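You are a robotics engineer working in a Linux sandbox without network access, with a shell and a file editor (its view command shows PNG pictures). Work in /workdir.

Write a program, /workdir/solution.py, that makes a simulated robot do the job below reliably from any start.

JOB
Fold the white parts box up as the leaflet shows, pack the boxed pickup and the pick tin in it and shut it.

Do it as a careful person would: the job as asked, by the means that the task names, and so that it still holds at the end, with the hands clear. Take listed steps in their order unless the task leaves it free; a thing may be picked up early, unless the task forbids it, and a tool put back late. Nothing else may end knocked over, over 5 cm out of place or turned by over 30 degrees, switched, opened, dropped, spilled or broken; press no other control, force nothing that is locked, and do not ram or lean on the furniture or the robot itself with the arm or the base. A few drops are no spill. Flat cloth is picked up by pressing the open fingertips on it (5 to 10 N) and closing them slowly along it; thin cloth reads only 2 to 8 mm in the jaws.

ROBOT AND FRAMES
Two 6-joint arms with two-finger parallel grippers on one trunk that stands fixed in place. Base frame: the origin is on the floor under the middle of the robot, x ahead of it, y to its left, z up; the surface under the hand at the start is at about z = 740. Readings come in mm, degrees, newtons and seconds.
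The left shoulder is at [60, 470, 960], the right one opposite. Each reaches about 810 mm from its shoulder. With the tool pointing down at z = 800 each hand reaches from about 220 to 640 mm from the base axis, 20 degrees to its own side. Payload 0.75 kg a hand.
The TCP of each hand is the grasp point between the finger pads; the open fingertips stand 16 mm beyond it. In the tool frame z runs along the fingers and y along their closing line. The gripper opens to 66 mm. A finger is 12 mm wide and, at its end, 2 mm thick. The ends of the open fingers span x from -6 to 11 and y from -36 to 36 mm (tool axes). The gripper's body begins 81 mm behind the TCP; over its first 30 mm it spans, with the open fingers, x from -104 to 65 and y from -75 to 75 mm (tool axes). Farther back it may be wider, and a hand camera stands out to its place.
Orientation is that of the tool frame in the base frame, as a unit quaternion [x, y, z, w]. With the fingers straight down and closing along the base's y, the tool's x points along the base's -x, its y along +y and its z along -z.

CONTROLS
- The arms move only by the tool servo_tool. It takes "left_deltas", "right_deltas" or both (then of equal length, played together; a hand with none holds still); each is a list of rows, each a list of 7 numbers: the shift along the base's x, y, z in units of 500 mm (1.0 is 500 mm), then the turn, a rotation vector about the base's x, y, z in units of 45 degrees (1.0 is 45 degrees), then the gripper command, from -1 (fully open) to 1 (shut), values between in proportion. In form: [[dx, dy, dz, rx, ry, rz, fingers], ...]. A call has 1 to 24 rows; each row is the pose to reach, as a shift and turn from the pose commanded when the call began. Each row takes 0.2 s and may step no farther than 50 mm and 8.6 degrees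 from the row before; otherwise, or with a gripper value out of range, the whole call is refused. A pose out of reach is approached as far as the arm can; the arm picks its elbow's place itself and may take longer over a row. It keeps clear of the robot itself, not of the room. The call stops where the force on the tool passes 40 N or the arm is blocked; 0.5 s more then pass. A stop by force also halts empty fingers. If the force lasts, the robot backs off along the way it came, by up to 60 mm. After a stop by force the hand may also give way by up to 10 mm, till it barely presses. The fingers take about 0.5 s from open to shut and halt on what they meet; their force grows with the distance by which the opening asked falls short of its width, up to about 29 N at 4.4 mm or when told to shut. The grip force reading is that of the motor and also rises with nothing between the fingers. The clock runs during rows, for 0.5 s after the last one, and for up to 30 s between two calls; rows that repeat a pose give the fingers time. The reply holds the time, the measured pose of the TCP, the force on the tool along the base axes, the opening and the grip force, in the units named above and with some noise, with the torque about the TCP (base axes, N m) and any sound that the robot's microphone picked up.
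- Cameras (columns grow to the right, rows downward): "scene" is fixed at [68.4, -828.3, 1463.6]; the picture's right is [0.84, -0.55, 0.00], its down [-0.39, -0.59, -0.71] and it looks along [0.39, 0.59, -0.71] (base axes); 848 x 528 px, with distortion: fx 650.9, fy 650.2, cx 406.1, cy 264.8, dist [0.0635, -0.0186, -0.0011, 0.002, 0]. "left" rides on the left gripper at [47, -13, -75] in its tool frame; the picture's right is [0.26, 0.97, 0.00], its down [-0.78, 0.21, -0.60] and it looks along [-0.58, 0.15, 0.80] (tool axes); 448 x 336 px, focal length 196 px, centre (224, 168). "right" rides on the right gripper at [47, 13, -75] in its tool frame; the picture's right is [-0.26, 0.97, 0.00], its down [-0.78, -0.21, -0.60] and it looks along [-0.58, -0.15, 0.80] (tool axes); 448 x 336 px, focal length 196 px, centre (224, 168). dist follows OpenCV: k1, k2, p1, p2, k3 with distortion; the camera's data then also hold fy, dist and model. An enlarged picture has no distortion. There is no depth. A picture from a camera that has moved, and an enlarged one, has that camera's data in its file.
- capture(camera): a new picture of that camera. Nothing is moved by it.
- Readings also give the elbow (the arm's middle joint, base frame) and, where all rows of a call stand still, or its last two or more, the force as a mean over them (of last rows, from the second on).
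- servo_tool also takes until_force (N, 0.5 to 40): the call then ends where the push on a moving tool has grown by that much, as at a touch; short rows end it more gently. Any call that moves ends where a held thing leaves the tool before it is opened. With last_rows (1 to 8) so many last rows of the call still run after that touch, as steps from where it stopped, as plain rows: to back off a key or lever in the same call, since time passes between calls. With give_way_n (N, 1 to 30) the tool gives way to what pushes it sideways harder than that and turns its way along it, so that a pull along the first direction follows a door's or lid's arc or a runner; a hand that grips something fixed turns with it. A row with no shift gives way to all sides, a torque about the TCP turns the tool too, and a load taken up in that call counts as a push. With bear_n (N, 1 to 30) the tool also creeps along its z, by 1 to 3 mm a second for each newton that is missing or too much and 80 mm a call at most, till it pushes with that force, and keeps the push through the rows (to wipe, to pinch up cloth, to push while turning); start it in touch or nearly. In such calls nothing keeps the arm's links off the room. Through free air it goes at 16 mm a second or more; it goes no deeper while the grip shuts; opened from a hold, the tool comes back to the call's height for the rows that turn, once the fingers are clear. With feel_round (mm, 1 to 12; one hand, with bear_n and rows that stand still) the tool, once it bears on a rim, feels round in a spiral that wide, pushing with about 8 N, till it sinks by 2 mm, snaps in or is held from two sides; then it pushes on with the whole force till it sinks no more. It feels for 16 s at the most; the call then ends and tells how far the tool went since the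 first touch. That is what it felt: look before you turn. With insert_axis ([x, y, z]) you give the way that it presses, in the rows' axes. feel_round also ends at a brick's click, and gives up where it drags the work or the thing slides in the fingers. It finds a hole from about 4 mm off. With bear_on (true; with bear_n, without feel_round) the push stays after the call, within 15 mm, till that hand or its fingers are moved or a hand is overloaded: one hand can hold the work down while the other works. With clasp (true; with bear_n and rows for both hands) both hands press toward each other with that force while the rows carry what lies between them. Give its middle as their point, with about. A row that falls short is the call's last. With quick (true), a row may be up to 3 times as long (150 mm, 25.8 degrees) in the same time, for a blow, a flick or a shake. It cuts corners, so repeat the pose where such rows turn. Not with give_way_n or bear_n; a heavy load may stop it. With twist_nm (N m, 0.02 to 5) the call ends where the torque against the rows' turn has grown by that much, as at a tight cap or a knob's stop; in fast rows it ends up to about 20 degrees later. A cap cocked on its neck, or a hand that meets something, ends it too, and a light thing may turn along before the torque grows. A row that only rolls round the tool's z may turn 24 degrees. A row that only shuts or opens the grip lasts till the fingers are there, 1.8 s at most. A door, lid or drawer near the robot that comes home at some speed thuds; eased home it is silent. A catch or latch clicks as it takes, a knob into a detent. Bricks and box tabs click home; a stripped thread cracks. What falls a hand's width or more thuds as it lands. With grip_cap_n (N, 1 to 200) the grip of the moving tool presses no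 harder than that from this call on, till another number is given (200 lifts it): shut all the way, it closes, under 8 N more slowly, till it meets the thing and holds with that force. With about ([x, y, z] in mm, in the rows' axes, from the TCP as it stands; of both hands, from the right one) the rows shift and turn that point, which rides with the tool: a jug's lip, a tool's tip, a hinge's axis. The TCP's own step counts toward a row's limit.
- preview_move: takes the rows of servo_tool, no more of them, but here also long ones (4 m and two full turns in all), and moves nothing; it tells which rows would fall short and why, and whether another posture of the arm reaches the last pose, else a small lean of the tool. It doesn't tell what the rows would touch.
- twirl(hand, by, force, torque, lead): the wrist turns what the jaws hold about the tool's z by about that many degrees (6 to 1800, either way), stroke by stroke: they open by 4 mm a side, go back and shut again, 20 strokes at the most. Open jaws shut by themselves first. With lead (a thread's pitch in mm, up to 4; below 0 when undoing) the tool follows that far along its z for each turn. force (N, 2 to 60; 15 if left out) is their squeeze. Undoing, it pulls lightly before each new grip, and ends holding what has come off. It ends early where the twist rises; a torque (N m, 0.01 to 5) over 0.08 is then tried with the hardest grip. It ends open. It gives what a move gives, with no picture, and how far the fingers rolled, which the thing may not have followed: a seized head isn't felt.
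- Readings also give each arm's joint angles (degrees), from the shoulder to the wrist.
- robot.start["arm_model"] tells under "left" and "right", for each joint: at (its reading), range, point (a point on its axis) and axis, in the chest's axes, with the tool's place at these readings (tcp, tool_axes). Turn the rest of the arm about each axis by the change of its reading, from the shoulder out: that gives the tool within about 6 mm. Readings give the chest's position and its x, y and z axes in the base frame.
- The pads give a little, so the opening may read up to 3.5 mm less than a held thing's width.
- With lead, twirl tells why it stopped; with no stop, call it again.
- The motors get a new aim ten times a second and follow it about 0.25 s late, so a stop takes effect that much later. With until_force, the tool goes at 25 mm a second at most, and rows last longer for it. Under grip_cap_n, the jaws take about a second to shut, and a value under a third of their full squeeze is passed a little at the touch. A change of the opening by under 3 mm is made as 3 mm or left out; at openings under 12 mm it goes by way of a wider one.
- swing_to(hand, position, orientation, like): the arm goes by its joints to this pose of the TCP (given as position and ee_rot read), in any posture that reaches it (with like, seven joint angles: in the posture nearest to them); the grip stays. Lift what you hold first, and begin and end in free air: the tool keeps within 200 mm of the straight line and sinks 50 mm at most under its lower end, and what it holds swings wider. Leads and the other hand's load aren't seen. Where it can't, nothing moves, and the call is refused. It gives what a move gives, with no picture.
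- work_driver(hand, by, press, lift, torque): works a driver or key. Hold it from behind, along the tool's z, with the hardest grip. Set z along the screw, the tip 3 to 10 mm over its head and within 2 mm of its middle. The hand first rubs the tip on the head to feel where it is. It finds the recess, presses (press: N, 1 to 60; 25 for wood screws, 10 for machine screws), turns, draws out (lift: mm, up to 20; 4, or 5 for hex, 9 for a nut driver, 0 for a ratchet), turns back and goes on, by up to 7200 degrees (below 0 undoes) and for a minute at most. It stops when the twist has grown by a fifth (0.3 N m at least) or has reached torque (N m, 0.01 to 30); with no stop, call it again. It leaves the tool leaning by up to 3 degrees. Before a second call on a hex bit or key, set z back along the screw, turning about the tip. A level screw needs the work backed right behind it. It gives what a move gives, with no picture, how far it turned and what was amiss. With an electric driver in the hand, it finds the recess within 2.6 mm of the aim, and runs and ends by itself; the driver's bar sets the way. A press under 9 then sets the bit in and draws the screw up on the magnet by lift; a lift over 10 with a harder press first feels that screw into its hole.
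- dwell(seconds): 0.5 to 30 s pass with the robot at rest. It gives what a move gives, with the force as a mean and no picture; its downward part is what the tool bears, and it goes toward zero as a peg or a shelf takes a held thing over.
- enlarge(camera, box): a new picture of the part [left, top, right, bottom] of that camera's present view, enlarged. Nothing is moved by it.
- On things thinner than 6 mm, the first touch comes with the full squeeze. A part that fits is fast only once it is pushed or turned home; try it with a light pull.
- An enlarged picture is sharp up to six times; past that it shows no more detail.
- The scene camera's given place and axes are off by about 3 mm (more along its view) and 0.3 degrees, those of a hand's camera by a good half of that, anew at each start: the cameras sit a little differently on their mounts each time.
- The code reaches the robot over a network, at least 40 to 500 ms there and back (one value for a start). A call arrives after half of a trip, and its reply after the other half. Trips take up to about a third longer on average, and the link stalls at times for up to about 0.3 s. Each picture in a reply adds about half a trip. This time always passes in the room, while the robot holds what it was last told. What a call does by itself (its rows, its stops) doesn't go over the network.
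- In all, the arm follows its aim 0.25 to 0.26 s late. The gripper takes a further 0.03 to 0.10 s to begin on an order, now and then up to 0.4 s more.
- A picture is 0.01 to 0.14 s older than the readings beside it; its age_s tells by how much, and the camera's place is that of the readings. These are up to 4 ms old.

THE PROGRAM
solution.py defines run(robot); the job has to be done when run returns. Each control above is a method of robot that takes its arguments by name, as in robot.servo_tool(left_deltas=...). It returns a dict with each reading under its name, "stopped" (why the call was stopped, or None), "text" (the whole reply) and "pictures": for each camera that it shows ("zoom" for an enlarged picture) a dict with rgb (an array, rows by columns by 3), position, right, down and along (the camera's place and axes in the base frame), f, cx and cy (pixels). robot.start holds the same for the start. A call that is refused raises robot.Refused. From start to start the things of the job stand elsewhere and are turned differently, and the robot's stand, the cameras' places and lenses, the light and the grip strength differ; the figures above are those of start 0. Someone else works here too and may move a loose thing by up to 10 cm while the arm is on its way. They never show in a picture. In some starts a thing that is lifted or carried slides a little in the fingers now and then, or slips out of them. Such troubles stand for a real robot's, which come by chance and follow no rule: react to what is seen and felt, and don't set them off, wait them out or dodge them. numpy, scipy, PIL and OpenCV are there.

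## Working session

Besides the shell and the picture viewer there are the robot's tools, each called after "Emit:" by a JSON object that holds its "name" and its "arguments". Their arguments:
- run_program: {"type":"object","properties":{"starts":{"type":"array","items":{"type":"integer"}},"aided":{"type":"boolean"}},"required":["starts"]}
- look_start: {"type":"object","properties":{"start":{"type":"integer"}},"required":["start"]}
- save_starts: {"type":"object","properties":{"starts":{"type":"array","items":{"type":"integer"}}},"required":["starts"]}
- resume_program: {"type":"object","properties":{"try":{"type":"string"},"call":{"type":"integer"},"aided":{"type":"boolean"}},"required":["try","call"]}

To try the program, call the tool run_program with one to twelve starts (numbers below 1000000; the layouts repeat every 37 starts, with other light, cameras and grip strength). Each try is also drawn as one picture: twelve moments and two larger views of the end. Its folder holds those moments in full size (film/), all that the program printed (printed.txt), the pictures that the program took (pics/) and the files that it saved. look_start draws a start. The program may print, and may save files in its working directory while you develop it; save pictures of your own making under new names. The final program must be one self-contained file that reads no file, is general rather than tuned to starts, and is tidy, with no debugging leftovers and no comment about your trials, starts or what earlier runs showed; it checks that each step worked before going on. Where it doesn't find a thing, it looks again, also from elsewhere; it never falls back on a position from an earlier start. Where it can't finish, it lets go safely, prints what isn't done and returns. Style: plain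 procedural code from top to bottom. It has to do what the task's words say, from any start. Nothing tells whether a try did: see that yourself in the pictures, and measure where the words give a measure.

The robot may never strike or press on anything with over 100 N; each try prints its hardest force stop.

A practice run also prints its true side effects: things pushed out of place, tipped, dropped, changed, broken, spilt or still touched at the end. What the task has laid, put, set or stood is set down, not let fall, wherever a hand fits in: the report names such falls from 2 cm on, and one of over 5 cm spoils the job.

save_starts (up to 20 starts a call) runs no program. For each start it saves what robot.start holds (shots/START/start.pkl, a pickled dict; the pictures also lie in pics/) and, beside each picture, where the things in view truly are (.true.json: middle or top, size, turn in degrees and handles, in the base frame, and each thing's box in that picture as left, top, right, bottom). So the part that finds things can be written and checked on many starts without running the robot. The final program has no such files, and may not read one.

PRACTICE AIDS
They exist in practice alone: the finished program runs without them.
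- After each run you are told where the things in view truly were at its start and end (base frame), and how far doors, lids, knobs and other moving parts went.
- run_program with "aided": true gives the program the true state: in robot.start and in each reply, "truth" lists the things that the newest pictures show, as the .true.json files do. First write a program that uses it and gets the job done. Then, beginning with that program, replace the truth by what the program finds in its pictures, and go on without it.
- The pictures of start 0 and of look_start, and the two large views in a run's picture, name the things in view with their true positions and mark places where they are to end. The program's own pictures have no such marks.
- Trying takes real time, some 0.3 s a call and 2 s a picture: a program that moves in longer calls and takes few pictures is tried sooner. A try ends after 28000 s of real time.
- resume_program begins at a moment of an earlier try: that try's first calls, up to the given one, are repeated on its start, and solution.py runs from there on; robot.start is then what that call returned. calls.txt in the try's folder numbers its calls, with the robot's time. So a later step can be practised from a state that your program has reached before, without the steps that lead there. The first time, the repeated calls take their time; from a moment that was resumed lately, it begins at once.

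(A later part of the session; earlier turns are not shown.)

```bash
cd /workdir && for s in 83 76 79; do echo "=== $s"; awk '/STEP close the front wall 0/{f=1} f' runs/080_start$s/log.txt | grep -v "^  choose\|flight" | cut -c1-190 | head -90; done
```

```text
=== 83
STEP close the front wall 0
  look89 l194/203  box=[393.6 -39.5  -0.8] off=[8.6 3.5 0.2]
bite top -1 l #422 tip=[ -0.7 128.9   4. ] miss=[-0.7  1.4  1. ] F=[ 6 -5 15] w=65.8/0.1 | 
  gripped 61.4 expected 61.8
done inset 5 l #424 tip=[  2.3 134.4   5.7] miss=[2.3 3.9 0. ] F=[-1  7 18] w=50.6/5.8 | Sn=89 Efn=110 T=10 I=36 box=384,-45,-2 t0
  look90 s340/388 l29/36 s404/456 l91/97 I=10~1(14) box=[392.6 -44.8  -1.6] off=[8.6 3.2 0.4]
OVERCURL 13.520509732148774
  look91 l89/93 I=9~1(14) box=[392.1 -45.   -1.6] off=[8.1 3.  0.4]
bite top 14 l #434 tip=[ -1.6 125.1   3.7] miss=[-1.6 -1.9  0.7] F=[ 5 -6 18] w=66.0/0.8 | Efn=95 T=1 I=14 box=384,-47,-2 t0
  gripped 63.1 expected 61.0
done inset 5 l #436 tip=[  3.1 128.5   6.6] miss=[ 3.1 -2.5 -0. ] F=[ 0  7 23] w=46.8/4.5 | Sn=92 Efn=110 T=9 I=48 box=374,-57,-7 t0
  look92 s343/401 l20/21 s405/463 l54/57 I=13~1(22) box=[379.2 -58.8  -7.2] off=[8.2 3.2 0.8]
OVERCURL 21.906052573389587
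  look93 l193/209 T=9~1(1) I=13~1(22) Sn=85~1(90) box=[379.  -59.1  -7.3] off=[8.  2.9 0.7] BAD
bite top 22 l #446 tip=[ -0.1 125.4   2.8] miss=[-0.1  0.6 -0.2] F=[ 4 -4 18] w=66.0/0.2 | Sn=90 Efn=95 T=1 I=22 box=370,-61,-8 t0
  gripped 60.2 expected 61.0
done inset 8 l #448 tip=[ -0.5 134.5  11.3] miss=[-0.5  1.3  0.7] F=[ 3  3 23] w=33.4/3.1 | Sn=92 Efn=112 T=8 I=75 box=369,-63,-8 t0
  look94 s339/396 l39/52 s401/458 l104/113 I=31~1(38) box=[375.8 -67.2  -7. ] off=[8.8 2.8 0. ]
  slide [375.8 -67.2  -7. ] [12.2 33.9  0. ] 6.968002084538079 {'left': (21, array([ 0., 20.,  3.])), 'right': (25, array([   0., -210.,    3.]))}
  look95 l85/118 T=9~1(2) I=31~1(38) Sn=86~1(90) box=[375.9 -65.5  -7. ] off=[ 8.9  4.5 -0. ] BAD
  look96 r83/105 T=9~1(2) I=31~1(38) Sn=85~1(90) box=[376.4 -66.3  -6.9] off=[8.4 3.7 0.1] BAD
  slid l #464 tip=[12.6 52.4  5.7] miss=[1.9 4.1 0.3] F=[ 5 -4  4] w=0.0/12.5 | Sn=89 Efn=94 T=2 I=38 box=387,-41,-2 t0
  slid r #464 tip=[  37.3 -173.     5.5] miss=[ 3.8 -1.9  0.1] F=[ 1  2 11] w=0.0/3.5 | 
  look97 s402/450 I=31~1(38) box=[395.3 -38.1  -2. ] off=[8.3 2.9 0. ] BAD
  look98 r188/237 T=9~1(2) box=[395.6 -38.   -1.9] off=[8.6 3.  0.1] BAD
CHECKPOINT curled call 473
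  look99 l55/67 T=9~1(2) I=31~1(38) Sn=85~1(90) box=[392.5 -38.   -2.1] off=[9.5 3.  0.9] BAD
    . l #477 tip=[  1.2 174.7  18.1] miss=[ 1.2  3.5 -3.4] F=[ 5 -3 -2] w=0.0/11.4 | Ebn=93 T=-0 I=23 box=384,-41,-3 t0
    . l #478 tip=[  1.6 177.2  11.4] miss=[ 1.6  1.8 -1.3] F=[ 1 -1  3] w=0.0/12.0 | I=14
    . l #479 tip=[  1.4 178.4   3.3] miss=[1.4 1.4 0.3] F=[ 0  1 12] w=0.0/12.0 | T=-3 I=2
    . l #480 tip=[  1.4 178.4   3.3] miss=[1.4 1.4 0.3] F=[-1  1 12] w=0.0/11.1 | 
    . l #481 tip=[  2.6 175.7  12.1] miss=[ 2.6  0.4 -0.5] F=[ 1  0 -2] w=0.0/12.0 | T=-1 I=14
    . l #482 tip=[  2.8 171.6  21.1] miss=[ 2.8  0.4 -0.5] F=[ 0  0 -3] w=0.0/11.4 | I=17
    . l #483 tip=[  2.2 165.1  29.8] miss=[2.2 0.1 0.7] F=[ 1  0 -2] w=0.0/11.6 | 
    . l #484 tip=[  2.2 155.2  33. ] miss=[ 2.2  1.4 -0.1] F=[-3  3  0] w=0.0/11.4 | 
  look100 s200/241 l38/50 s262/303 l60/72 T=6~1(-0) I=11~1(17) box=[392.1 -38.1  -2.2] off=[8.1 2.9 0.8] BAD
  look101 l99/119 T=6~1(-0) I=11~1(17) box=[391.8 -37.3  -2.2] off=[7.8 3.7 0.8] BAD
    . l #492 tip=[  2.7 186.9  11. ] miss=[ 2.7  4.6 -0.1] F=[-4  4  3] w=0.0/0.1 | 
    . l #493 tip=[  4.6 159.7  49. ] miss=[4.6 1.  2.2] F=[ 1  1 -3] w=0.0/0.0 | F=8 T=8 I=51
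    . l #494 tip=[  3.8 143.5  67.8] miss=[ 3.8 -0.8  2.6] F=[ 3  1 -2] w=16.3/0.1 | F=9 I=55
    . l #495 tip=[  4.3 127.2  80.4] miss=[4.3 1.5 1.1] F=[-3  4  3] w=33.4/0.4 | T=10 I=62
    . l #496 tip=[  5.  109.5  87. ] miss=[ 5.   5.5 -1.1] F=[-2  6  2] w=49.9/1.2 | F=16 I=64
    . l #497 tip=[11.3 91.6 90.6] miss=[11.3  9.2 -0.3] F=[-2  7  2] w=64.8/0.5 | F=12 T=14 I=90
    . l #498 tip=[ 5.  68.4 89.8] miss=[5.  4.5 0.7] F=[-1  5  3] w=64.6/0.4 | F=8 T=10 I=127
    . l #499 tip=[  2.3 118.9  85.9] miss=[ 2.3  1.2 -0.6] F=[ 3 -2 -4] w=47.5/0.6 | F=5 T=4 I=73
    . l #500 tip=[  1.7 155.2  57.5] miss=[ 1.7 -0.3  0.5] F=[ 4 -1 -3] w=14.6/0.1 | I=65
  look102 s276/294 l77/85 s309/380 l83/106 F=27~1(4) T=11~2(3) I=28~2(65) box=[393.7 -39.2  -2.4] off=[8.7 2.8 0.6] BAD
  look103 l113/175 F=27~1(4) T=11~2(3) I=28~2(65) box=[393.5 -39.   -2.6] off=[8.5 3.  0.4] BAD
    . l #507 tip=[  1.6 154.5  63.7] miss=[ 1.6 -2.2  2.9] F=[-3  2  2] w=14.6/0.1 | 
    . l #508 tip=[  1.8 127.3  70.8] miss=[ 1.8 -3.1  2.4] F=[-2  3  2] w=17.8/0.4 | I=86
    . l #509 tip=[  1.9 108.1  81.2] miss=[ 1.9 -3.3  2.5] F=[-3  3  4] w=33.4/0.1 | F=3 T=6 I=98
    . l #510 tip=[ 2.3 88.8 85.8] miss=[ 2.3 -1.7  2. ] F=[-3  3  3] w=49.0/0.1 | F=1 T=7 I=115
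    . l #511 tip=[ 2.5 71.  85.4] miss=[2.5 0.7 1.9] F=[-3  3  5] w=64.3/0.0 | F=-0 T=9 I=133
    . l #512 tip=[ 2.7 53.8 81. ] miss=[2.7 0.4 1.7] F=[-2  3  2] w=64.3/0.0 | F=2 I=145
    . l #513 tip=[  1.2 101.8  90.8] miss=[ 1.2 -1.7  4.2] F=[ 4 -1 -1] w=48.7/0.0 | F=-0 T=3 I=92
    . l #514 tip=[  1.6 141.3  66.3] miss=[ 1.6 -1.8  2.1] F=[ 5 -1 -3] w=14.6/0.1 | F=1 I=70
  look104 s284/294 l77/78 s318/380 l118/131 F=38~1(1) T=16~2(2) I=29~2(70) box=[393.8 -39.   -2.4] off=[8.8 3.  0.6] BAD
   glide miss 7.6
    . l #521 tip=[  0.6 130.8  58.7] miss=[ 0.6  2.1 -2.5] F=[-2  3  0] w=44.9/0.2 | 
    . l #522 tip=[  2.5 122.5  35.3] miss=[ 2.5 -1.1  0.2] F=[-2  2  2] w=30.0/0.1 | 
    . l #523 tip=[  3.8 122.1  35.8] miss=[ 3.8 -0.   0.1] F=[-1  2  2] w=0.0/19.9 | 
    . l #524 tip=[  2.3 121.5  37.4] miss=[2.3 0.9 0.2] F=[-2  2  1] w=0.0/19.4 | 
    . l #525 tip=[  1.4 122.3  34.1] miss=[ 1.4 -0.4  0.5] F=[-3  4  1] w=0.0/19.3 | 
    . l #526 tip=[  0.5 124.   28.6] miss=[ 0.5 -0.6 -1.1] F=[-2  4  1] w=0.0/19.5 | 
    . l #527 tip=[  1.2 121.8  36.2] miss=[1.2 0.2 0.4] F=[ 3 -4 -2] w=0.0/19.6 | 
    . l #528 tip=[  1.1 120.   39.3] miss=[1.1 0.1 0.8] F=[ 3 -4 -2] w=0.0/19.9 | 
    . l #529 tip=[  1.5 120.1  38.7] miss=[1.5 0.2 0.2] F=[-3  4  1] w=44.2/0.1 | 
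    . l #530 tip=[  0.9 121.5 111.8] miss=[ 0.9 -1.5  1.4] F=[ 1 -1 -2] w=56.2/0.0 | 
  look105 s281/294 l150/168 s313/380 l168/232 F=24~2(1) T=30~3(2) box=[394.1 -39.   -2.3] off=[9.1 3.  0.7] BAD
  look106 l120/193 F=24~2(1) T=30~3(2) I=12~3(70) box=[394.1 -39.5  -2.3] off=[9.1 2.5 0.7] BAD
    . l #538 tip=[  1.9 154.2  63.1] miss=[ 1.9 -1.5  2.6] F=[-2  1  0] w=9.4/0.1 | 
    . l #539 tip=[  0.3 121.   72.7] miss=[ 0.3 -5.3  3.2] F=[-2  2  1] w=17.3/0.0 | 
    . l #540 tip=[ -0.6 102.8  81.3] miss=[-0.6 -4.3  2.6] F=[-3  1  1] w=32.6/0.0 | 
    . l #541 tip=[ 2.5 84.5 84.1] miss=[ 2.5 -1.7  1.4] F=[-3  2  3] w=49.2/0.1 | F=-0
    . l #542 tip=[ 0.3 55.5 98.5] miss=[  0.3 -11.   17.1] F=[-3  0 16] w=61.9/0.0 | T=-1 I=100
    . l #543 tip=[-1.4 38.4 94.1] miss=[ -1.4 -11.8  17.6] F=[-1 -2 12] w=63.6/0.2 | I=120
    . l #544 tip=[ 2.5 99.6 88.1] miss=[2.5 0.6 1.7] F=[ 4 -1 -3] w=47.3/0.1 | F=1 I=69
    . l #545 tip=[  2.3 139.2  67.4] miss=[2.3 0.  1.1] F=[ 1 -1 -2] w=14.9/0.1 | 
  look107 s285/294 l69/73 s319/376 l108/135 F=25~1(1) T=35~2(0) I=28~2(69) box=[394.1 -39.   -2.3] off=[9.1 3.  0.7] BAD
  look108 l72/93 F=25~1(1) T=35~2(0) I=28~2(69) box=[394.3 -39.3  -2.2] off=[9.3 2.7 0.8] BAD
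    . l #552 tip=[ -1.5 140.8  64.5] miss=[-1.5 -1.  -0.6] F=[-3  2  2] w=10.8/0.0 | 
    . l #553 tip=[ -4.4 110.8  66.7] miss=[-4.4 -2.3  0. ] F=[-3  2  1] w=16.8/0.0 | 
    . l #554 tip=[-2.7 94.6 70.9] miss=[-2.7 -0.5 -1.8] F=[-3  1  1] w=32.6/0.1 | 
    . l #555 tip=[-2.2 75.6 71.3] miss=[-2.2 -0.7 -2.4] F=[-2  2  2] w=49.4/0.1 | F=0 I=57
    . l #556 tip=[-2.3 59.5 67.7] miss=[-2.3  0.6 -2.5] F=[-2  2  3] w=64.3/0.0 | I=45
    . l #557 tip=[-1.4 46.6 60.3] miss=[-1.4  1.4 -3.8] F=[-3  2  1] w=64.6/0.0 | I=50
    . l #558 tip=[-0.5 86.4 80.6] miss=[-0.5 -0.4 -0.3] F=[ 3 -3 -3] w=48.5/0.1 | F=1 I=60
    . l #559 tip=[ -1.1 126.9  67.1] miss=[-1.1  1.1 -0.6] F=[ 3 -2 -3] w=14.4/0.0 | 
  look109 s274/280 l27/29 s303/360 l76/97 F=26~1(1) T=40~2(-0) I=22~2(60) box=[394.3 -39.2  -2.3] off=[9.3 2.8 0.7] BAD
  look110 l75/99 F=25~1(1) T=40~2(-0) I=22~2(60) box=[394.2 -39.1  -2.3] off=[9.2 2.9 0.7] BAD
=== 76
STEP close the front wall 0
  look82 l175/217  box=[386.6 -38.4  -0.5] off=[2.6 4.6 0.5]
bite top -2 l #380 tip=[ -3.5 130.6   2.9] miss=[-3.5  3.1 -0.1] F=[ 5 -5 16] w=65.7/0.0 | 
  gripped 59.5 expected 61.7
done inset 5 l #382 tip=[ -0.6 135.6   3.9] miss=[-0.6  5.1 -1.8] F=[-4 10 24] w=50.5/11.3 | Sn=88 Efn=111 T=10 I=36 box=382,-43,-1 t0
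  look83 s419/455 l11/36 s484/517 l91/97 I=5~2(13) box=[385.6 -41.6  -1.2] off=[ 3.6  4.4 -0.2] BAD
  look84 l173/212 I=5~1(13) box=[384.5 -41.1  -1.1] off=[ 2.5  4.9 -0.1] BAD
bite top 9 l #393 tip=[ -0.6 130.    3.7] miss=[-0.6  2.5  0.7] F=[ 5 -5 18] w=65.9/0.1 | Efn=95 T=0 I=13 box=381,-46,-1 t0
  gripped 57.5 expected 61.3
done inset 5 l #395 tip=[ -0.1 136.7   4.8] miss=[-0.1  5.8 -1.3] F=[-5 12 24] w=48.7/10.1 | Sn=89 Efn=111 T=6 I=52
  look85 s413/444 l36/40 s474/506 l94/102 T=9~1(0) I=7~2(22) box=[385.1 -41.9  -1. ] off=[ 4.1  4.1 -0. ] BAD
OVERCURL 16.06401731828142
  look86 l184/206 T=9~1(0) I=9~1(22) box=[385.  -42.1  -0.9] off=[4.  3.9 0.1] BAD
bite top 16 l #406 tip=[ -2.  127.4   4. ] miss=[-2.   0.9  1. ] F=[ 5 -6 16] w=65.9/0.3 | Efn=95 T=0 I=22
  gripped 57.3 expected 61.0
done inset 6 l #408 tip=[ -0.8 134.5   5.2] miss=[-0.8  3.2 -2.1] F=[-4 11 23] w=44.1/9.5 | Sn=90 Efn=110 T=5 I=62 box=380,-48,-2 t0
  look87 s413/444 l40/47 s475/507 l93/109 T=9~1(0) I=15~2(29) box=[384.6 -52.   -1.8] off=[4.6 4.  0.2] BAD
OVERCURL 23.58023253989627
  look88 l169/206 T=9~1(0) I=17~1(29) box=[383.9 -51.5  -1.6] off=[3.9 4.5 0.4] BAD
bite top 24 l #419 tip=[ -0.1 124.5   3.6] miss=[-0.1  0.4  0.6] F=[ 5 -6 16] w=65.9/1.4 | Efn=95 T=0 I=29 box=380,-56,-2 t0
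  gripped 53.5 expected 61.0
done inset 8 l #421 tip=[  0.3 138.   11.7] miss=[ 0.3  3.1 -0.9] F=[ 0  5 23] w=26.9/9.0 | Sn=92 Efn=105 T=3 I=83 box=379,-58,-2 t0
  look89 s414/445 l39/44 s475/507 l102/107 I=33~1(40) box=[380.8 -56.7  -2. ] off=[ 4.8  4.3 -0. ] BAD
  slide [380.8 -56.7  -2. ] [10.4 22.1  0. ] 0.0 {'right': (25, array([  0., -20.,   3.]))}
  look90 r131/137 T=9~1(1) I=33~1(40) box=[380.9 -57.2  -2. ] off=[ 4.9  3.8 -0. ] BAD
  slid r #432 tip=[10.8  5.8  6.8] miss=[ 1.3 -1.7  1.4] F=[-1  0 13] w=0.0/3.8 | Sn=91 Efn=95 T=1 I=39 box=388,-41,-3 t0
  look91 s472/507 T=9~1(1) I=33~1(39) box=[392.3 -36.6  -2.8] off=[4.3 4.4 0.2] BAD
  look92 r230/256 T=9~1(1) box=[392.  -36.4  -2.9] off=[4.  4.6 0.1] BAD
CHECKPOINT curled call 440
  look93 l56/75 T=9~1(1) I=33~1(39) box=[390.2 -35.8  -2.9] off=[6.2 5.2 0.1] BAD
    . l #444 tip=[ -0.  175.5  19.1] miss=[-0.   4.2 -2.5] F=[ 4 -5 -1] w=0.0/11.0 | Ebn=94 T=-2 I=22 box=384,-41,-3 t0
    . l #445 tip=[  0.  178.6  10.4] miss=[ 0.   3.2 -2.3] F=[ 1 -2  3] w=0.0/10.3 | I=11
    . l #446 tip=[  0.  179.5   4.9] miss=[0.  2.5 1.9] F=[-1  0 18] w=0.0/10.6 | T=-4 I=4
    . l #447 tip=[  0.  179.5   4.9] miss=[0.  2.5 1.9] F=[-1  0 17] w=0.0/10.9 | 
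    . l #448 tip=[  0.8 178.3  12.6] miss=[ 0.8  2.9 -0. ] F=[ 0  0 -3] w=0.0/10.8 | I=13
    . l #449 tip=[  1.2 173.   21.3] miss=[ 1.2  1.7 -0.3] F=[ 0  0 -2] w=0.0/10.5 | T=-2 I=18
    . l #450 tip=[  1.4 167.3  28.7] miss=[ 1.4  2.4 -0.4] F=[ 1  1 -3] w=0.0/10.9 | 
    . l #451 tip=[  0.7 155.9  31.8] miss=[ 0.7  2.1 -1.3] F=[-4  4  1] w=0.0/10.4 | 
  look94 s276/292 l43/53 s324/341 l67/75 T=6~1(-2) I=9~3(18) box=[388.5 -36.8  -3.1] off=[ 4.5  4.2 -0.1] BAD
  look95 l113/133 T=6~1(-2) I=9~2(18) box=[389.4 -37.5  -2.9] off=[5.4 3.5 0.1] BAD
    . l #458 tip=[  1.8 187.7   8.8] miss=[ 1.8  5.2 -2.4] F=[-5  7  3] w=0.0/10.4 | I=16
    . l #459 tip=[  3.3 158.5  48.8] miss=[ 3.3 -1.1  2.7] F=[ 1  1 -2] w=0.0/10.8 | F=9 T=6 I=51
    . l #460 tip=[  2.5 144.9  65.4] miss=[ 2.5 -0.6  0.6] F=[ 1  2 -4] w=16.2/0.0 | F=18 T=8 I=58
    . l #461 tip=[  2.4 126.   78.1] miss=[ 2.4 -0.8 -1. ] F=[-2  3  1] w=33.3/0.6 | F=12 I=61
    . l #462 tip=[  4.  109.8  85.3] miss=[ 4.   4.6 -2.9] F=[-3  5  3] w=50.3/1.2 | F=19 I=63
    . l #463 tip=[10.  93.5 88.1] miss=[10.  10.  -3.3] F=[-4 10  4] w=65.1/1.6 | F=34 T=2 I=29
   STOP stopped in row 4 (right hand): the force on the tool passed its limit at 40 N (the readings are from after the stop); the commanded pose is now the measured one
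FAILED the left hand was stopped 
STEP close the front wall 1
  look96 s395/427 s476/507 F=16~2(13) T=6~1(1) I=22~1(28) box=[391.2 -48.4  -3.7] off=[4.2 3.6 0.3] BAD
  slide [391.2 -48.4  -3.7] [-0.  13.4  0. ] 3.7309780254212606 {'left': (21, array([ 0., 20.,  3.])), 'right': (25, array([   0., -210.,    3.]))}
  look97 l94/111 T=6~1(1) I=22~1(28) box=[393.1 -48.2  -3.8] off=[6.1 3.8 0.2] BAD
   glide miss 6.7
  look98 r81/95 T=6~1(1) I=22~1(28) box=[392.4 -45.9  -3.9] off=[5.4 6.1 0.1] BAD
   glide miss 5.2
  slid l #481 tip=[ 1.2 29.1  4.9] miss=[1.5 1.5 0.6] F=[ 0  1 10] w=0.0/16.3 | F=12 box=390,-38,-1 t0
  slid r #481 tip=[   8.  -193.3    7.5] miss=[-1.4 -0.7  2.1] F=[-1  0 15] w=0.0/4.7 | 
  look99 s472/508 T=6~1(1) I=22~1(28) box=[394.3 -33.7  -0.9] off=[4.3 4.3 0.1] BAD
  look100 r224/249 T=6~1(1) I=22~1(28) box=[393.7 -33.9  -0.9] off=[3.7 4.1 0.1] BAD
   glide miss 9.1
CHECKPOINT curled call 491
  look101 l126/173 T=6~1(1) I=22~1(28) box=[391.8 -34.   -0.6] off=[6.8 4.  0.4] BAD
    . l #495 tip=[ -0.8 173.7  41.3] miss=[-0.8  1.7 -0.5] F=[-2  3  2] w=0.0/17.8 | box=385,-38,-1 t0
    . l #496 tip=[  0.3 138.3  66.9] miss=[ 0.3  0.7 -0.4] F=[ 0  2 -4] w=16.2/0.0 | F=30 T=6 I=50
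    . l #497 tip=[  2.  121.1  78.1] miss=[ 2.   2.4 -1.5] F=[-3  5  2] w=32.5/0.1 | F=33 T=9 I=64
    . l #498 tip=[  2.7 104.1  82.7] miss=[ 2.7  6.9 -3.8] F=[-4  6  3] w=49.6/1.3 | F=35 T=5 I=39
    . l #499 tip=[10.2 92.6 83.8] miss=[10.2 16.3 -3.9] F=[-7 15  6] w=65.7/1.1 | F=29 T=2 I=31 box=388,-41,-2 t0
    . l #500 tip=[ 3.5 68.4 76.2] miss=[ 3.5  9.9 -8.5] F=[-2  6  1] w=65.9/2.2 | F=36 I=28 box=389,-43,-2 t0
    . l #501 tip=[ -1.2 112.2  85.4] miss=[-1.2  1.4 -1.8] F=[ 3 -1 -4] w=47.7/0.0 | F=29
    . l #502 tip=[  0.1 149.5  59.9] miss=[ 0.1 -0.2 -1.2] F=[ 2 -1 -2] w=14.7/0.1 | F=18
  look102 s260/278 l140/145 s341/359 l202/211 F=17~1(16) T=12~2(1) I=18~2(29) box=[392.8 -38.5  -1.6] off=[3.8 3.5 0.4] BAD
  look103 l176/181 T=11~2(1) I=18~2(29) box=[392.8 -38.8  -1.4] off=[3.8 3.2 0.6] BAD
    . l #509 tip=[ -2.  172.2  43.5] miss=[-2.   1.5 -0.7] F=[-3  2  2] w=1.4/0.0 | F=16
    . l #510 tip=[ -0.6 137.2  67. ] miss=[-0.6  0.8 -0.8] F=[-1  1 -2] w=16.7/0.1 | F=33 T=5 I=47
    . l #511 tip=[  0.4 120.4  78.9] miss=[ 0.4  3.  -0.8] F=[-3  4  2] w=33.0/0.1 | F=37 T=8 I=59
    . l #512 tip=[ 0.4 99.  85.3] miss=[ 0.4  3.1 -1.1] F=[-1  4  2] w=49.6/0.2 | F=45 T=10 I=68
    . l #513 tip=[-0.2 81.4 81.5] miss=[-0.2  6.4 -5.8] F=[-4  4  1] w=65.1/0.8 | F=37 T=-1 I=31
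    . l #514 tip=[ 2.6 66.7 75.4] miss=[ 2.6  9.4 -8.7] F=[-4  7  0] w=65.4/1.5 | F=43
    . l #515 tip=[ -1.4 112.4  86. ] miss=[-1.4  3.  -1.4] F=[ 2 -1 -4] w=47.6/0.7 | F=32
    . l #516 tip=[  0.1 150.9  60.1] miss=[ 0.1  2.2 -1.8] F=[ 3 -2 -2] w=14.8/0.1 | F=21 T=1
  look104 s260/279 l136/141 s342/360 l199/209 F=20~1(20) T=16~2(1) I=14~2(31) box=[392.7 -38.7  -1.6] off=[3.7 3.3 0.4] BAD
  look105 l174/186 T=16~2(1) I=14~2(31) box=[392.4 -38.8  -1.4] off=[3.4 3.2 0.6] BAD
    . l #523 tip=[  2.5 165.5  48.9] miss=[ 2.5 -1.5 -1.1] F=[-4  2  2] w=5.6/0.0 | 
    . l #524 tip=[  1.9 134.   68.4] miss=[ 1.9 -1.1  0.1] F=[-3  3  1] w=16.9/0.1 | F=38 T=4 I=44
    . l #525 tip=[  1.8 116.3  81.1] miss=[1.8 0.3 1.2] F=[-3  4  3] w=33.3/0.1 | F=45 T=6 I=54
    . l #526 tip=[ 1.8 96.1 85.9] miss=[ 1.8  1.6 -0.2] F=[-2  3  2] w=49.8/0.0 | F=52 T=8 I=62
    . l #527 tip=[ 2.  75.4 86.7] miss=[ 2.   1.8 -0. ] F=[-3  3  3] w=64.7/0.3 | F=62 I=67
    . l #528 tip=[ 2.6 57.7 82.6] miss=[ 2.6  1.6 -0.6] F=[-3  4  4] w=64.7/0.0 | F=73 I=69
    . l #529 tip=[  1.9 108.3  87.2] miss=[ 1.9  0.3 -0.3] F=[ 4 -1 -2] w=46.5/0.0 | F=52 T=6 I=50
    . l #530 tip=[  1.1 147.8  62. ] miss=[ 1.1  0.4 -0.8] F=[ 3 -2 -3] w=14.6/0.1 | F=34 T=1 I=33
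=== 79
STEP close the front wall 0
  look91 l103/110  box=[396.8 -42.1  -0.5] off=[-2.2  3.9  0.5]
bite top -2 l #423 tip=[ -1.5 126.3   3.1] miss=[-1.5 -1.2  0.1] F=[ 3 -6 22] w=65.7/0.0 | 
  gripped 60.9 expected 61.7
done inset 5 l #425 tip=[  5.4 132.9   7.2] miss=[5.4 1.7 0.8] F=[-1  8 22] w=48.4/4.9 | Sn=92 Efn=111 T=16 I=29 box=395,-48,-4 t0
  look92 s341/402 l22/31 s403/464 l59/66 I=4~2(9) box=[391.1 -46.6  -4. ] off=[-1.9  4.4  1. ]
  look93 l169/211 I=3~1(9) Sn=86~1(91) box=[391.1 -46.5  -4.1] off=[-1.9  4.5  0.9] BAD
bite top 8 l #435 tip=[ -1.8 127.9   2.7] miss=[-1.8  0.4 -0.3] F=[ 6 -5 14] w=66.0/0.0 | Efn=95 T=2 I=9 box=392,-50,-5 t0
  gripped 58.7 expected 61.5
done inset 5 l #437 tip=[ -0.  127.6   4.4] miss=[-0.  -1.7 -0.2] F=[-7 11 24] w=53.4/7.7 | Efn=114 T=12 I=47
  look94 s342/402 l43/54 s404/464 l107/115 I=9~1(19) box=[390.4 -52.9  -5. ] off=[-0.6  4.1  1. ]
OVERCURL 18.42702301461342
  look95 l187/213 T=9~1(3) I=9~1(19) Sn=86~1(91) box=[390.2 -53.6  -5. ] off=[-0.8  3.4  1. ] BAD
bite top 18 l #448 tip=[  0.2 125.5   2.3] miss=[ 0.2 -0.3 -0.7] F=[ 5 -5 15] w=66.0/0.2 | Sn=91 Efn=95 T=3 I=19 box=391,-56,-6 t0
  gripped 58.4 expected 61.0
done inset 7 l #450 tip=[  0.6 130.9  11.1] miss=[ 0.6 -1.5  2.2] F=[-5 11 24] w=39.3/4.2 | Sn=92 Efn=112 T=14 I=59 box=390,-59,-6 t0
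  look96 s347/402 l46/58 s410/464 l107/120 I=20~1(28) box=[387.1 -66.3  -5.6] off=[-0.9  4.7  0.4]
OVERCURL 28.964619314325024
  look97 l181/217 T=9~1(3) I=20~1(28) Sn=85~1(92) box=[386.8 -66.5  -5.6] off=[-1.2  4.5  0.4] BAD
bite top 29 l #461 tip=[ -1.4 122.4   2.1] miss=[-1.4  0.4 -0.9] F=[ 6 -6 17] w=66.0/0.7 | Efn=95 Ebf=96 T=3 I=28 box=387,-70,-6 t0
  gripped 57.4 expected 61.0
done inset 11 l #463 tip=[  0.9 129.7  10.3] miss=[ 0.9 -2.1 -1.5] F=[ 1  5 22] w=27.4/4.3 | Efn=105 T=12 I=75 box=386,-78,-7 t0
  look98 s349/402 l41/55 s423/464 l102/117 I=31~1(37) box=[383.3 -77.9  -6.1] off=[-0.7  4.1  0.9]
  slide [383.3 -77.9  -6.1] [ 4.1 43.6  0. ] 6.1084029851332255 {'left': (22, array([ 0., 20.,  3.])), 'right': (25, array([   0., -210.,    3.]))}
  look99 l60/129 T=9~1(4) I=31~1(37) Sn=85~1(92) box=[382.  -76.3  -6.2] off=[-2.   5.7  0.8] BAD
  look100 r65/85 T=9~1(4) I=31~1(37) Sn=85~1(92) box=[382.6 -76.7  -6.2] off=[-1.4  5.3  0.8] BAD
  slid l #479 tip=[ 6.  58.9  5.5] miss=[3.1 0.7 0.1] F=[ 4 -3  7] w=0.0/0.0 | Efn=94 T=4 I=37 box=398,-43,-2 t0
  slid r #479 tip=[  27.1 -162.6    6.1] miss=[ 4.8 -0.9  0.6] F=[2 2 9] w=0.0/8.2 | 
  look101 s441/464  box=[395.9 -38.1  -1.3] off=[-2.1  4.9  0.7]
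  look102 r188/232 T=9~1(4) Sn=83~0(92) box=[395.6 -37.9  -1.2] off=[-2.4  5.1  0.8] BAD
CHECKPOINT curled call 489
  look103 l56/70 T=9~1(4) I=30~1(36) Sn=83~1(92) box=[392.9 -39.1  -1.1] off=[-0.1  4.9  0.9] BAD
   glide miss 5.1
    . l #493 tip=[  1.1 174.8  18.5] miss=[ 1.1  3.6 -3.1] F=[ 4 -5 -1] w=0.0/0.1 | T=0 I=21 box=393,-44,-2 t0
    . l #494 tip=[  0.7 177.5  11.9] miss=[ 0.7  2.2 -0.8] F=[ 0 -1  2] w=0.0/0.0 | I=12
    . l #495 tip=[  0.7 178.4   3.3] miss=[0.7 1.4 0.3] F=[-1  1 13] w=0.0/0.0 | I=1
    . l #496 tip=[  0.7 178.4   3.3] miss=[0.7 1.4 0.3] F=[-1  0 14] w=0.0/0.0 | 
    . l #497 tip=[  2.4 176.8  12. ] miss=[ 2.4  1.5 -0.6] F=[-1  1 -2] w=0.0/0.1 | I=11
    . l #498 tip=[  2.2 172.9  22.4] miss=[2.2 1.7 0.9] F=[-1  1 -2] w=0.0/0.0 | I=15
    . l #499 tip=[  1.7 165.3  30. ] miss=[1.7 0.4 0.9] F=[ 0  0 -2] w=0.0/0.1 | 
    . l #500 tip=[  1.3 154.5  32.1] miss=[ 1.3  0.7 -1. ] F=[-3  3  1] w=0.0/0.1 | 
  look104 s270/297 l40/54 s334/359 l65/77 T=6~1(1) I=11~2(15) Sn=83~0(92) box=[391.8 -39.6  -1.2] off=[-1.2  4.4  0.8] BAD
  look105 l125/188 T=6~1(1) I=9~2(15) Sn=83~0(92) box=[391.9 -39.1  -1.3] off=[-1.1  4.9  0.7] BAD
   glide miss 6.4
    . l #508 tip=[  0.8 185.1  13.2] miss=[0.8 3.  0.3] F=[-7  5  3] w=0.0/0.0 | I=17
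    . l #509 tip=[  1.6 159.3  51.1] miss=[1.6 0.5 4.4] F=[ 0  1 -3] w=0.0/0.1 | F=8 T=9 I=47
    . l #510 tip=[  1.3 144.   69.7] miss=[ 1.3 -0.5  4.6] F=[ 1  1 -3] w=17.1/0.5 | F=10 I=51
    . l #511 tip=[  2.  127.2  81.7] miss=[2.  1.4 2.5] F=[-4  5  2] w=33.3/0.4 | T=11 I=58
    . l #512 tip=[  3.1 107.2  88.5] miss=[3.1 2.9 0.4] F=[-5  6  2] w=49.8/0.9 | F=14 T=13 I=66
    . l #513 tip=[ 9.7 94.4 89.3] miss=[ 9.7 11.8 -1.6] F=[-3  9  3] w=65.3/1.5 | F=18 I=69
    . l #514 tip=[19.9 85.9 90.1] miss=[19.9 21.9  0.9] F=[-5 15  8] w=65.2/1.7 | F=36 T=6 I=35 box=395,-47,-2 t0
    . l #515 tip=[  1.3 117.5  88.1] miss=[ 1.3 -0.5  1.6] F=[ 4 -2 -3] w=47.4/0.2 | F=25 I=32
    . l #516 tip=[  0.2 154.2  58.8] miss=[ 0.2 -1.3  1.8] F=[ 3 -1 -3] w=14.5/0.1 | F=16 T=4
  look106 s252/276 l74/136 s336/360 l111/175 F=16~1(16) T=11~2(4) I=21~2(31) Sn=83~0(92) box=[392.6 -41.5  -0.5] off=[-1.4  4.5  0.5] BAD
  look107 l95/154 T=11~2(4) I=22~2(31) Sn=83~0(92) box=[392.7 -41.4  -0.5] off=[-1.3  4.6  0.5] BAD
   glide miss 5.2
    . l #523 tip=[ -2.1 167.8  45.4] miss=[-2.1 -1.7  0.4] F=[-3  2  2] w=1.1/0.0 | 
    . l #524 tip=[  0.4 134.4  68.2] miss=[0.4 0.  0.1] F=[-4  4  2] w=16.5/0.1 | F=30 T=8 I=50
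    . l #525 tip=[  1.  116.   78.7] miss=[ 1.   0.6 -0.8] F=[-3  4  2] w=32.9/0.1 | F=37 T=11 I=60
    . l #526 tip=[ 1.3 95.9 84.4] miss=[ 1.3  1.9 -1.2] F=[-3  4  4] w=49.5/0.1 | F=44 T=13 I=67
    . l #527 tip=[ 1.5 78.2 79.5] miss=[ 1.5  4.9 -6.6] F=[-3  5  1] w=64.9/1.2 | F=36 T=3 I=32
    . l #528 tip=[ 4.7 65.2 73.8] miss=[ 4.7  9.3 -8.7] F=[-4  7  1] w=65.1/2.3 | F=40
    . l #529 tip=[ -0.2 108.2  85.7] miss=[-0.2  0.8 -1.6] F=[ 1 -2 -2] w=47.7/0.3 | F=33
    . l #530 tip=[  0.2 146.9  62.2] miss=[ 0.2  0.1 -0.7] F=[ 3 -2 -2] w=14.2/0.2 | F=20
  look108 s255/277 l59/93 s336/358 l102/168 F=19~1(19) T=16~2(4) I=18~2(32) Sn=82~0(92) box=[393.  -41.7  -0.6] off=[-1.   5.3  0.4] BAD
  look109 l85/149 T=16~2(4) I=19~2(32) Sn=82~0(92) box=[393.1 -41.6  -0.5] off=[-0.9  5.4  0.5] BAD
    . l #537 tip=[ -2.  164.8  50.4] miss=[-2.  -1.5  0.6] F=[-3  2  2] w=4.3/0.2 | F=19
    . l #538 tip=[  1.6 133.7  69.5] miss=[1.6 0.8 0.9] F=[-3  3  2] w=16.4/0.1 | F=34 T=7 I=46
    . l #539 tip=[  1.  113.9  79.3] miss=[ 1.   0.  -0.2] F=[-4  4  3] w=33.1/0.1 | F=42 T=10 I=56
    . l #540 tip=[ 1.4 94.  84.3] miss=[ 1.4  1.5 -1. ] F=[-4  4  2] w=49.3/0.1 | F=51 T=11 I=62
    . l #541 tip=[ 1.2 73.3 84.6] miss=[ 1.2  1.3 -0.8] F=[-2  3  4] w=65.1/0.2 | F=61 I=67
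    . l #542 tip=[ 1.4 54.8 79.5] miss=[ 1.4  0.1 -2.1] F=[-3  4  3] w=65.1/0.1 | F=73 I=69
    . l #543 tip=[  2.6 106.1  88.3] miss=[2.6 0.2 1. ] F=[ 4 -2 -3] w=46.6/0.1 | F=51 T=8 I=49
    . l #544 tip=[  1.7 146.3  64.5] miss=[1.7 0.8 0.8] F=[ 2 -2 -2] w=14.6/0.0 | F=35 T=4 I=34
  look110 s253/277 l58/88 s328/361 l101/160 F=34~1(35) T=21~2(4) I=15~2(34) Sn=82~0(92) box=[393.3 -41.5  -0.7] off=[-1.7  5.5  0.3] BAD
    . l #550 tip=[  0.6 137.4  56. ] miss=[ 0.6  1.9 -1.5] F=[-2  3  2] w=47.2/0.0 | 
    . l #551 tip=[  0.2 125.9  30.6] miss=[ 0.2  0.5 -1.9] F=[-3  2  0] w=30.2/0.0 | 
    . l #552 tip=[  1.1 124.3  31.7] miss=[ 1.1 -0.4 -1.3] F=[-5  4  4] w=3.9/27.8 | T=11
    . l #553 tip=[  1.4 117.2  40.4] miss=[ 1.4 -3.4  3.2] F=[-3  3  3] w=3.9/27.5 | F=46 T=18
    . l #554 tip=[  1.3 120.1  37.4] miss=[ 1.3 -2.7  3.7] F=[-6  8  6] w=3.9/28.3 | F=41 T=32
    . l #555 tip=[  1.4 123.4  32.8] miss=[ 1.4 -1.2  3. ] F=[-8  9  7] w=3.9/28.1 | F=34 T=50
    . l #556 tip=[  1.3 118.7  38.2] miss=[ 1.3 -2.9  2.3] F=[ 5 -5 -1] w=2.9/28.1 | F=42 T=36 I=21
    . l #557 tip=[  1.3 118.1  38.7] miss=[ 1.3 -1.8  0.1] F=[ 6 -5 -2] w=2.8/28.2 | F=43 T=32 I=18
    . l #558 tip=[  0.6 118.8  37.3] miss=[ 0.6 -1.1 -1.2] F=[-2  2  2] w=44.0/0.0 | F=35 T=23 I=25
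    . l #559 tip=[ -0.5 121.3 110.7] miss=[-0.5 -1.8  0.3] F=[ 0  0 -3] w=56.0/0.1 | 
  look111 s242/269 l16/35 s291/324 l58/92 F=33~1(35) T=36~3(23) I=12~3(25) Sn=82~0(92) box=[393.6 -41.8  -0.7] off=[-1.4  5.2  0.3] BAD
CHECKPOINT broken call 561
  squared l #564 tip=[108.8  44.7  38.4] miss=[ 2.1 -0.3 -1.1] F=[-7  6  0] w=0.0/21.4 | Sf=92
  squared l #568 tip=[-108.    44.9   40.2] miss=[-1.3 -0.1  0.7] F=[ 4 -8 -2] w=0.0/20.8 | 
  look112 l131/159 T=35~3(23) I=13~2(25) box=[394.2 -41.6  -0.6] off=[-0.8  4.4  0.4] BAD
```

```bash
cd /workdir && for s in 34 71 60 90 32 98 104 105 110; do echo "=== $s"; awk '/STEP close the front wall 0/{f=1} /STEP raise the near wing/{f=0} f' runs/080_start$s/log.txt | grep "^bite\|^done\|look.*I=\|FAIL\|STOP\|CHECK\|pinch 0\|click" | cut -c1-150 | sed -e 's/tip=.*w=/w=/' -e 's/[slr][0-9]*\/[0-9]* //g' -e 's/ box=.*//' | tr '\n' ';' | cut -c1-1500; echo; done
```

```text
=== 34
bite top -3 l #583 w=65.0/0.0 | Ebn=96;done inset 5 l #585 w=52.1/9.6 | Efn=100 T=11 I=35;  look115 I=4~2(12);  look116 I=4~2(12);bite top 8 l #593 w=66.1/0.2 | Efn=98 T=0 I=12;done inset 5 l #595 w=48.7/8.7 | Ebf=93 T=8 I=48;  look117 T=9~1(0) I=5~2(20);CHECKPOINT curled call 606;  look119 T=9~1(0) I=9~1(20) Sn=85~1(90) Ebn=94~1(89);   STOP stopped in row 8 (left hand): the force on the tool passed its limit at 40 N (the readings are from after the stop); the commanded pose is now;FAILED the left hand was stopped on its way ;  look120 F=2~2(-0) T=9~1(0) I=5~4(20);  look121 T=9~1(0) I=5~4(20) Sn=84~0(90) Ebn=94~1(89);  look122 T=9~1(0) I=4~4(20);CHECKPOINT curled call 633;  look124 T=9~1(0) I=5~2(20) Sn=84~1(90) Ebn=95~1(88);  look125 F=41~1(39) T=14~2(1) I=8~2(22) Sn=85~0(90) Ebn=94~1(88);  look126 F=38~1(40) T=39~3(31) I=8~3(16) Sn=85~0(90) Ebn=94~1(88);CHECKPOINT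 broken call 667;  look127 T=39~3(31) I=9~2(16) Ebn=94~1(88);pinch 0 w=8.1/31.9 F=90.0 T=70.3 I=109.9 [345.0, -39.0, 741.0] 0;   >> heard: click, click;  look129 T=78~3(91) I=97~3(88) Ebn=94~1(88);

=== 71
bite top -1 l #552 w=64.6/0.2 | ;done inset 5 l #554 w=46.2/10.7 | Sn=91 T=5 I=39;  look117 I=6~2(15);  look118 T=4~1(-0) I=7~2(15) Sn=85~1(90);bite top 10 l #565 w=66.0/0.1 | T=0 I=15;done inset 5 l #567 w=44.2/11.7 | T=4 I=53;  look119 I=12~2(24);CHECKPOINT curled call 577;  look121 T=9~1(0) I=12~1(24) Sn=85~1(90) Ebn=94~1(78);  look122 F=37~1(37) T=15~2(1) I=9~2(25) Sn=85~0(90) Ebn=94~1(78);  look123 F=34~1(37) T=38~3(24) I=8~3(22) Sn=85~0(90) Ebn=94~1(78);CHECKPOINT broken call 608;  look124 T=38~3(24) I=9~2(22) Ebn=94~1(78);pinch 0 w=12.6/23.1 F=89.3 T=71.8 I=101.4 [337.0, -49.0, 741.0] 0;pinch 0 w=8.4/21.3 F=89.9 T=72.7 I=107.5 [337.0, -49.0, 741.0] 0;pinch 0 w=8.4/21.4 F=89.7 T=80.0 I=100.4 [337.0, -49.0, 741.0] 0;   >> heard: click, click;  look126 T=80~4(92) I=99~4(87) Ebn=94~1(78);

=== 60
bite top -2 l #332 w=65.6/0.0 | ;done inset 5 l #334 w=54.1/8.8 | Sn=88 Efn=115 T=12 I=37;  look75 I=7~2(13);  look76 I=7~1(13) Ebf=99~1(95);bite top 11 l #345 w=66.0/0.1 | Efn=95 T=1 I=13;done inset 5 l #347 w=51.7/9.0 | Sn=89 Efn=115 T=8 I=54;  look77 I=13~2(24) Ebf=100~1(95);CHECKPOINT curled call 357;  look79 T=9~1(2) I=14~2(24) Ebf=100~1(95);  look80 F=38~1(38) T=13~2(2) I=12~2(25) Ebf=100~1(95);  look81 F=35~1(38) T=38~3(28) I=11~3(19) Ebf=100~1(95);CHECKPOINT broken call 387;  look82 T=38~3(28) I=11~2(19) Ebf=100~1(95);   STOP stopped in row 3 (left hand): the held thing left the tool; the commanded pose is now the measured one;pinch 0 w=8.1/29.7 F=90.0 T=70.7 I=109.5 [383.0, -51.0, 742.0] 0;   >> heard: click, click;  look84 T=80~3(95) I=99~3(84) Ebf=100~1(95);

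=== 90
bite top -0 l #448 w=65.0/0.0 | ;done inset 5 l #450 w=50.7/8.9 | Sn=92 Efn=110 T=15 I=28;  look97 I=3~1(8);  look98 I=3~1(8) Sn=86~1(90);bite top 7 l #459 w=66.0/0.3 | Sn=90 Efn=94 T=1 I=8;done inset 5 l #461 w=45.2/7.7 | Sn=92 Efn=106 T=13 I=40;  look99 I=4~2(16);CHECKPOINT curled call 470;  look101 T=9~1(1) I=9~1(16) Sn=86~1(91);  look102 F=-1~1(-0) T=14~2(3) I=6~2(17);  look103 T=14~2(3) I=6~2(17);  look104 F=41~1(42) T=19~2(4) I=2~2(19);  look105 F=42~0(43) T=41~2(31) I=3~3(14);CHECKPOINT broken call 515;  look106 T=41~2(31) I=3~2(14);   STOP stopped in row 3 (left hand): the held thing left the tool; the commanded pose is now the measured one;pinch 0 w=8.3/32.9 F=89.9 T=72.8 I=107.4 [376.0, -53.0, 742.0] 0;   >> heard: click, click;  look108 T=80~3(94) I=99~3(86);

=== 32
bite top -3 l #466 w=64.8/0.1 | ;done inset 5 l #468 w=50.9/9.2 | Sn=91 Efn=107 T=10 I=37;  look98 I=4~1(13);  look99 I=4~1(13);bite top 8 l #479 w=66.1/0.0 | Efn=95 T=0 I=13;done inset 5 l #481 w=50.2/10.9 | Sn=92 Efn=109 T=7 I=51;  look100 T=9~1(1) I=3~2(22);CHECKPOINT curled call 491;  look102 T=9~1(1) I=9~1(22) Sn=87~1(92) Ebn=92~1(82);  look103 F=0~1(-0) T=14~2(1) I=5~3(22) Sn=88~1(92) Ebn=92~1(82);  look104 T=14~2(0) I=5~2(22) Sn=88~1(92) Ebn=92~1(82);  look105 F=38~1(39) T=20~2(1) I=3~3(23) Sn=88~1(92) Ebn=92~1(82);  look106 F=38~1(39) T=38~3(19) I=2~3(23) Sn=87~1(92) Ebn=92~1(82);  look107 F=41~1(39) T=41~3(31) I=3~3(17) Sn=87~1(92) Ebn=92~1(82);CHECKPOINT broken call 552;  look108 T=41~3(31) I=3~3(17) Ebn=92~1(82);pinch 0 w=13.1/22.0 F=89.7 T=71.5 I=101.3 [391.0, -44.0, 741.0] 0;pinch 0 w=8.3/22.0 F=90.0 T=70.0 I=110.1 [391.0, -45.0, 741.0] 0;pinch 0 w=8.5/22.1 F=89.7 T=77.7 I=102.7 [391.0, -44.0, 741.0] 0;   >> heard: click, click;  look110 T=80~3(91) I=99~3(88) Ebn=92~1(82);

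=== 98
bite top -2 l #482 w=64.8/0.0 | ;done inset 5 l #484 w=53.1/8.5 | Sn=89 Efn=114 T=13 I=36;  look92 I=6~1(12);  look93 I=6~1(12);bite top 10 l #492 w=66.1/0.8 | Efn=94 T=1 I=12;done inset 5 l #494 w=51.8/8.4 | Sn=92 Efn=113 T=9 I=50;  look94 T=9~1(1) I=8~2(21);CHECKPOINT curled call 505;  look96 T=9~1(1) I=9~1(21);  look97 F=36~1(38) T=14~2(3) I=19~3(23);  look98 F=38~1(38) T=32~3(24) I=12~3(20);CHECKPOINT broken call 537;  look99 T=32~3(24) I=12~3(20);pinch 0 w=8.3/32.8 F=90.0 T=70.6 I=109.6 [396.0, -40.0, 741.0] 0;   >> heard: click, click;  look101 T=80~3(87) I=99~3(92);

=== 104
bite top -1 l #474 w=65.9/0.0 | ;done inset 5 l #476 w=55.1/8.2 | Sn=87 Efn=115 T=12 I=40;  look102 I=11~1(15);CHECKPOINT curled call 486;  look104 I=11~1(15);  look105 F=38~1(42) T=9~2(3) I=17~2(18);CHECKPOINT broken call 532;pinch 0 w=15.1/23.6 F=88.8 T=79.6 I=88.2 [401.0, -36.0, 741.0] 0;pinch 0 w=8.3/21.9 F=90.0 T=69.1 I=110.9 [401.0, -36.0, 741.0] 0;pinch 0 w=8.6/22.7 F=89.7 T=77.4 I=102.9 [401.0, -36.0, 741.0] 0;   >> heard: click, click;  look110 T=80~3(87) I=99~3(92);

=== 105
bite top -2 l #410 w=66.0/1.2 | ;done inset 5 l #412 w=50.4/9.1 | Sn=90 Efn=108 T=10 I=35;  look89 I=5~1(12);  look90 I=5~1(12) Sn=86~1(90);bite top 9 l #423 w=66.0/0.5 | Efn=93 T=0 I=12;done inset 5 l #425 w=45.8/9.6 | Sn=92 Efn=102 T=6 I=46;  look91 I=6~1(19);CHECKPOINT curled call 435;  look93 NOFIT T=9~1(-0) I=9~1(19) Sn=86~1(92) Ebn=95~1(86);  look94 T=9~1(-0) I=9~1(19) Sn=86~1(92) Ebn=95~1(86);  look95 F=0~1(-0) T=14~2(-0) I=1~2(18) Sn=86~0(92) Ebn=94~1(86);  look96 T=14~2(-0) I=1~2(18) Sn=86~1(92) Ebn=94~1(86);  look97 F=38~2(38) T=19~2(1) I=-0~3(21) Sn=86~1(92) Ebn=94~1(86);  look98 F=37~1(39) T=44~3(31) I=2~3(15) Sn=86~1(92) Ebn=95~1(86);CHECKPOINT broken call 482;  look99 T=43~3(31) I=2~3(15) Ebn=95~1(86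);pinch 0 w=9.4/27.8 F=90.3 T=69.1 I=109.3 [388.0, -52.0, 741.0] 0;   >> heard: click, click;  look101 T=80~3(86) I=100~3(93) Ebn=95~1(86);

=== 110
bite top -1 l #398 w=65.8/0.0 | ;done inset 5 l #400 w=51.0/7.5 | Sn=87 Efn=111 T=13 I=34;  look87 I=6~1(11);  look88 I=6~1(11);bite top 10 l #411 w=66.1/0.0 | Efn=95 T=1 I=11;done inset 5 l #413 w=49.0/8.9 | Sn=89 Efn=109 T=9 I=46;  look89 I=9~1(19);  look90 T=9~1(0) I=9~1(19) Sn=84~1(88);  look91 T=9~1(0) I=9~1(19) Sn=84~1(88);CHECKPOINT curled call 439;  look94 T=9~1(0) I=10~1(19) Sn=85~1(89);  look95 F=38~1(42) T=14~2(3) I=14~2(21);  look96 F=39~1(42) T=34~3(26) I=12~2(16);CHECKPOINT broken call 470;  look97 T=33~3(26) I=12~2(16);   STOP stopped in row 3 (left hand): the held thing left the tool; the commanded pose is now the measured one;pinch 0 w=16.5/23.7 F=88.8 T=81.9 I=84.5 [391.0, -40.0, 741.0] 0;pinch 0 w=8.4/19.8 F=90.0 T=70.3 I=109.8 [391.0, -43.0, 742.0] 0;pinch 0 w=8.4/20.1 F=89.7 T=79.0 I=101.4 [390.0, -41.0, 742.0] 0;   >> heard: click, click;  look99 T=80~3(93) I=99~3(86);
```

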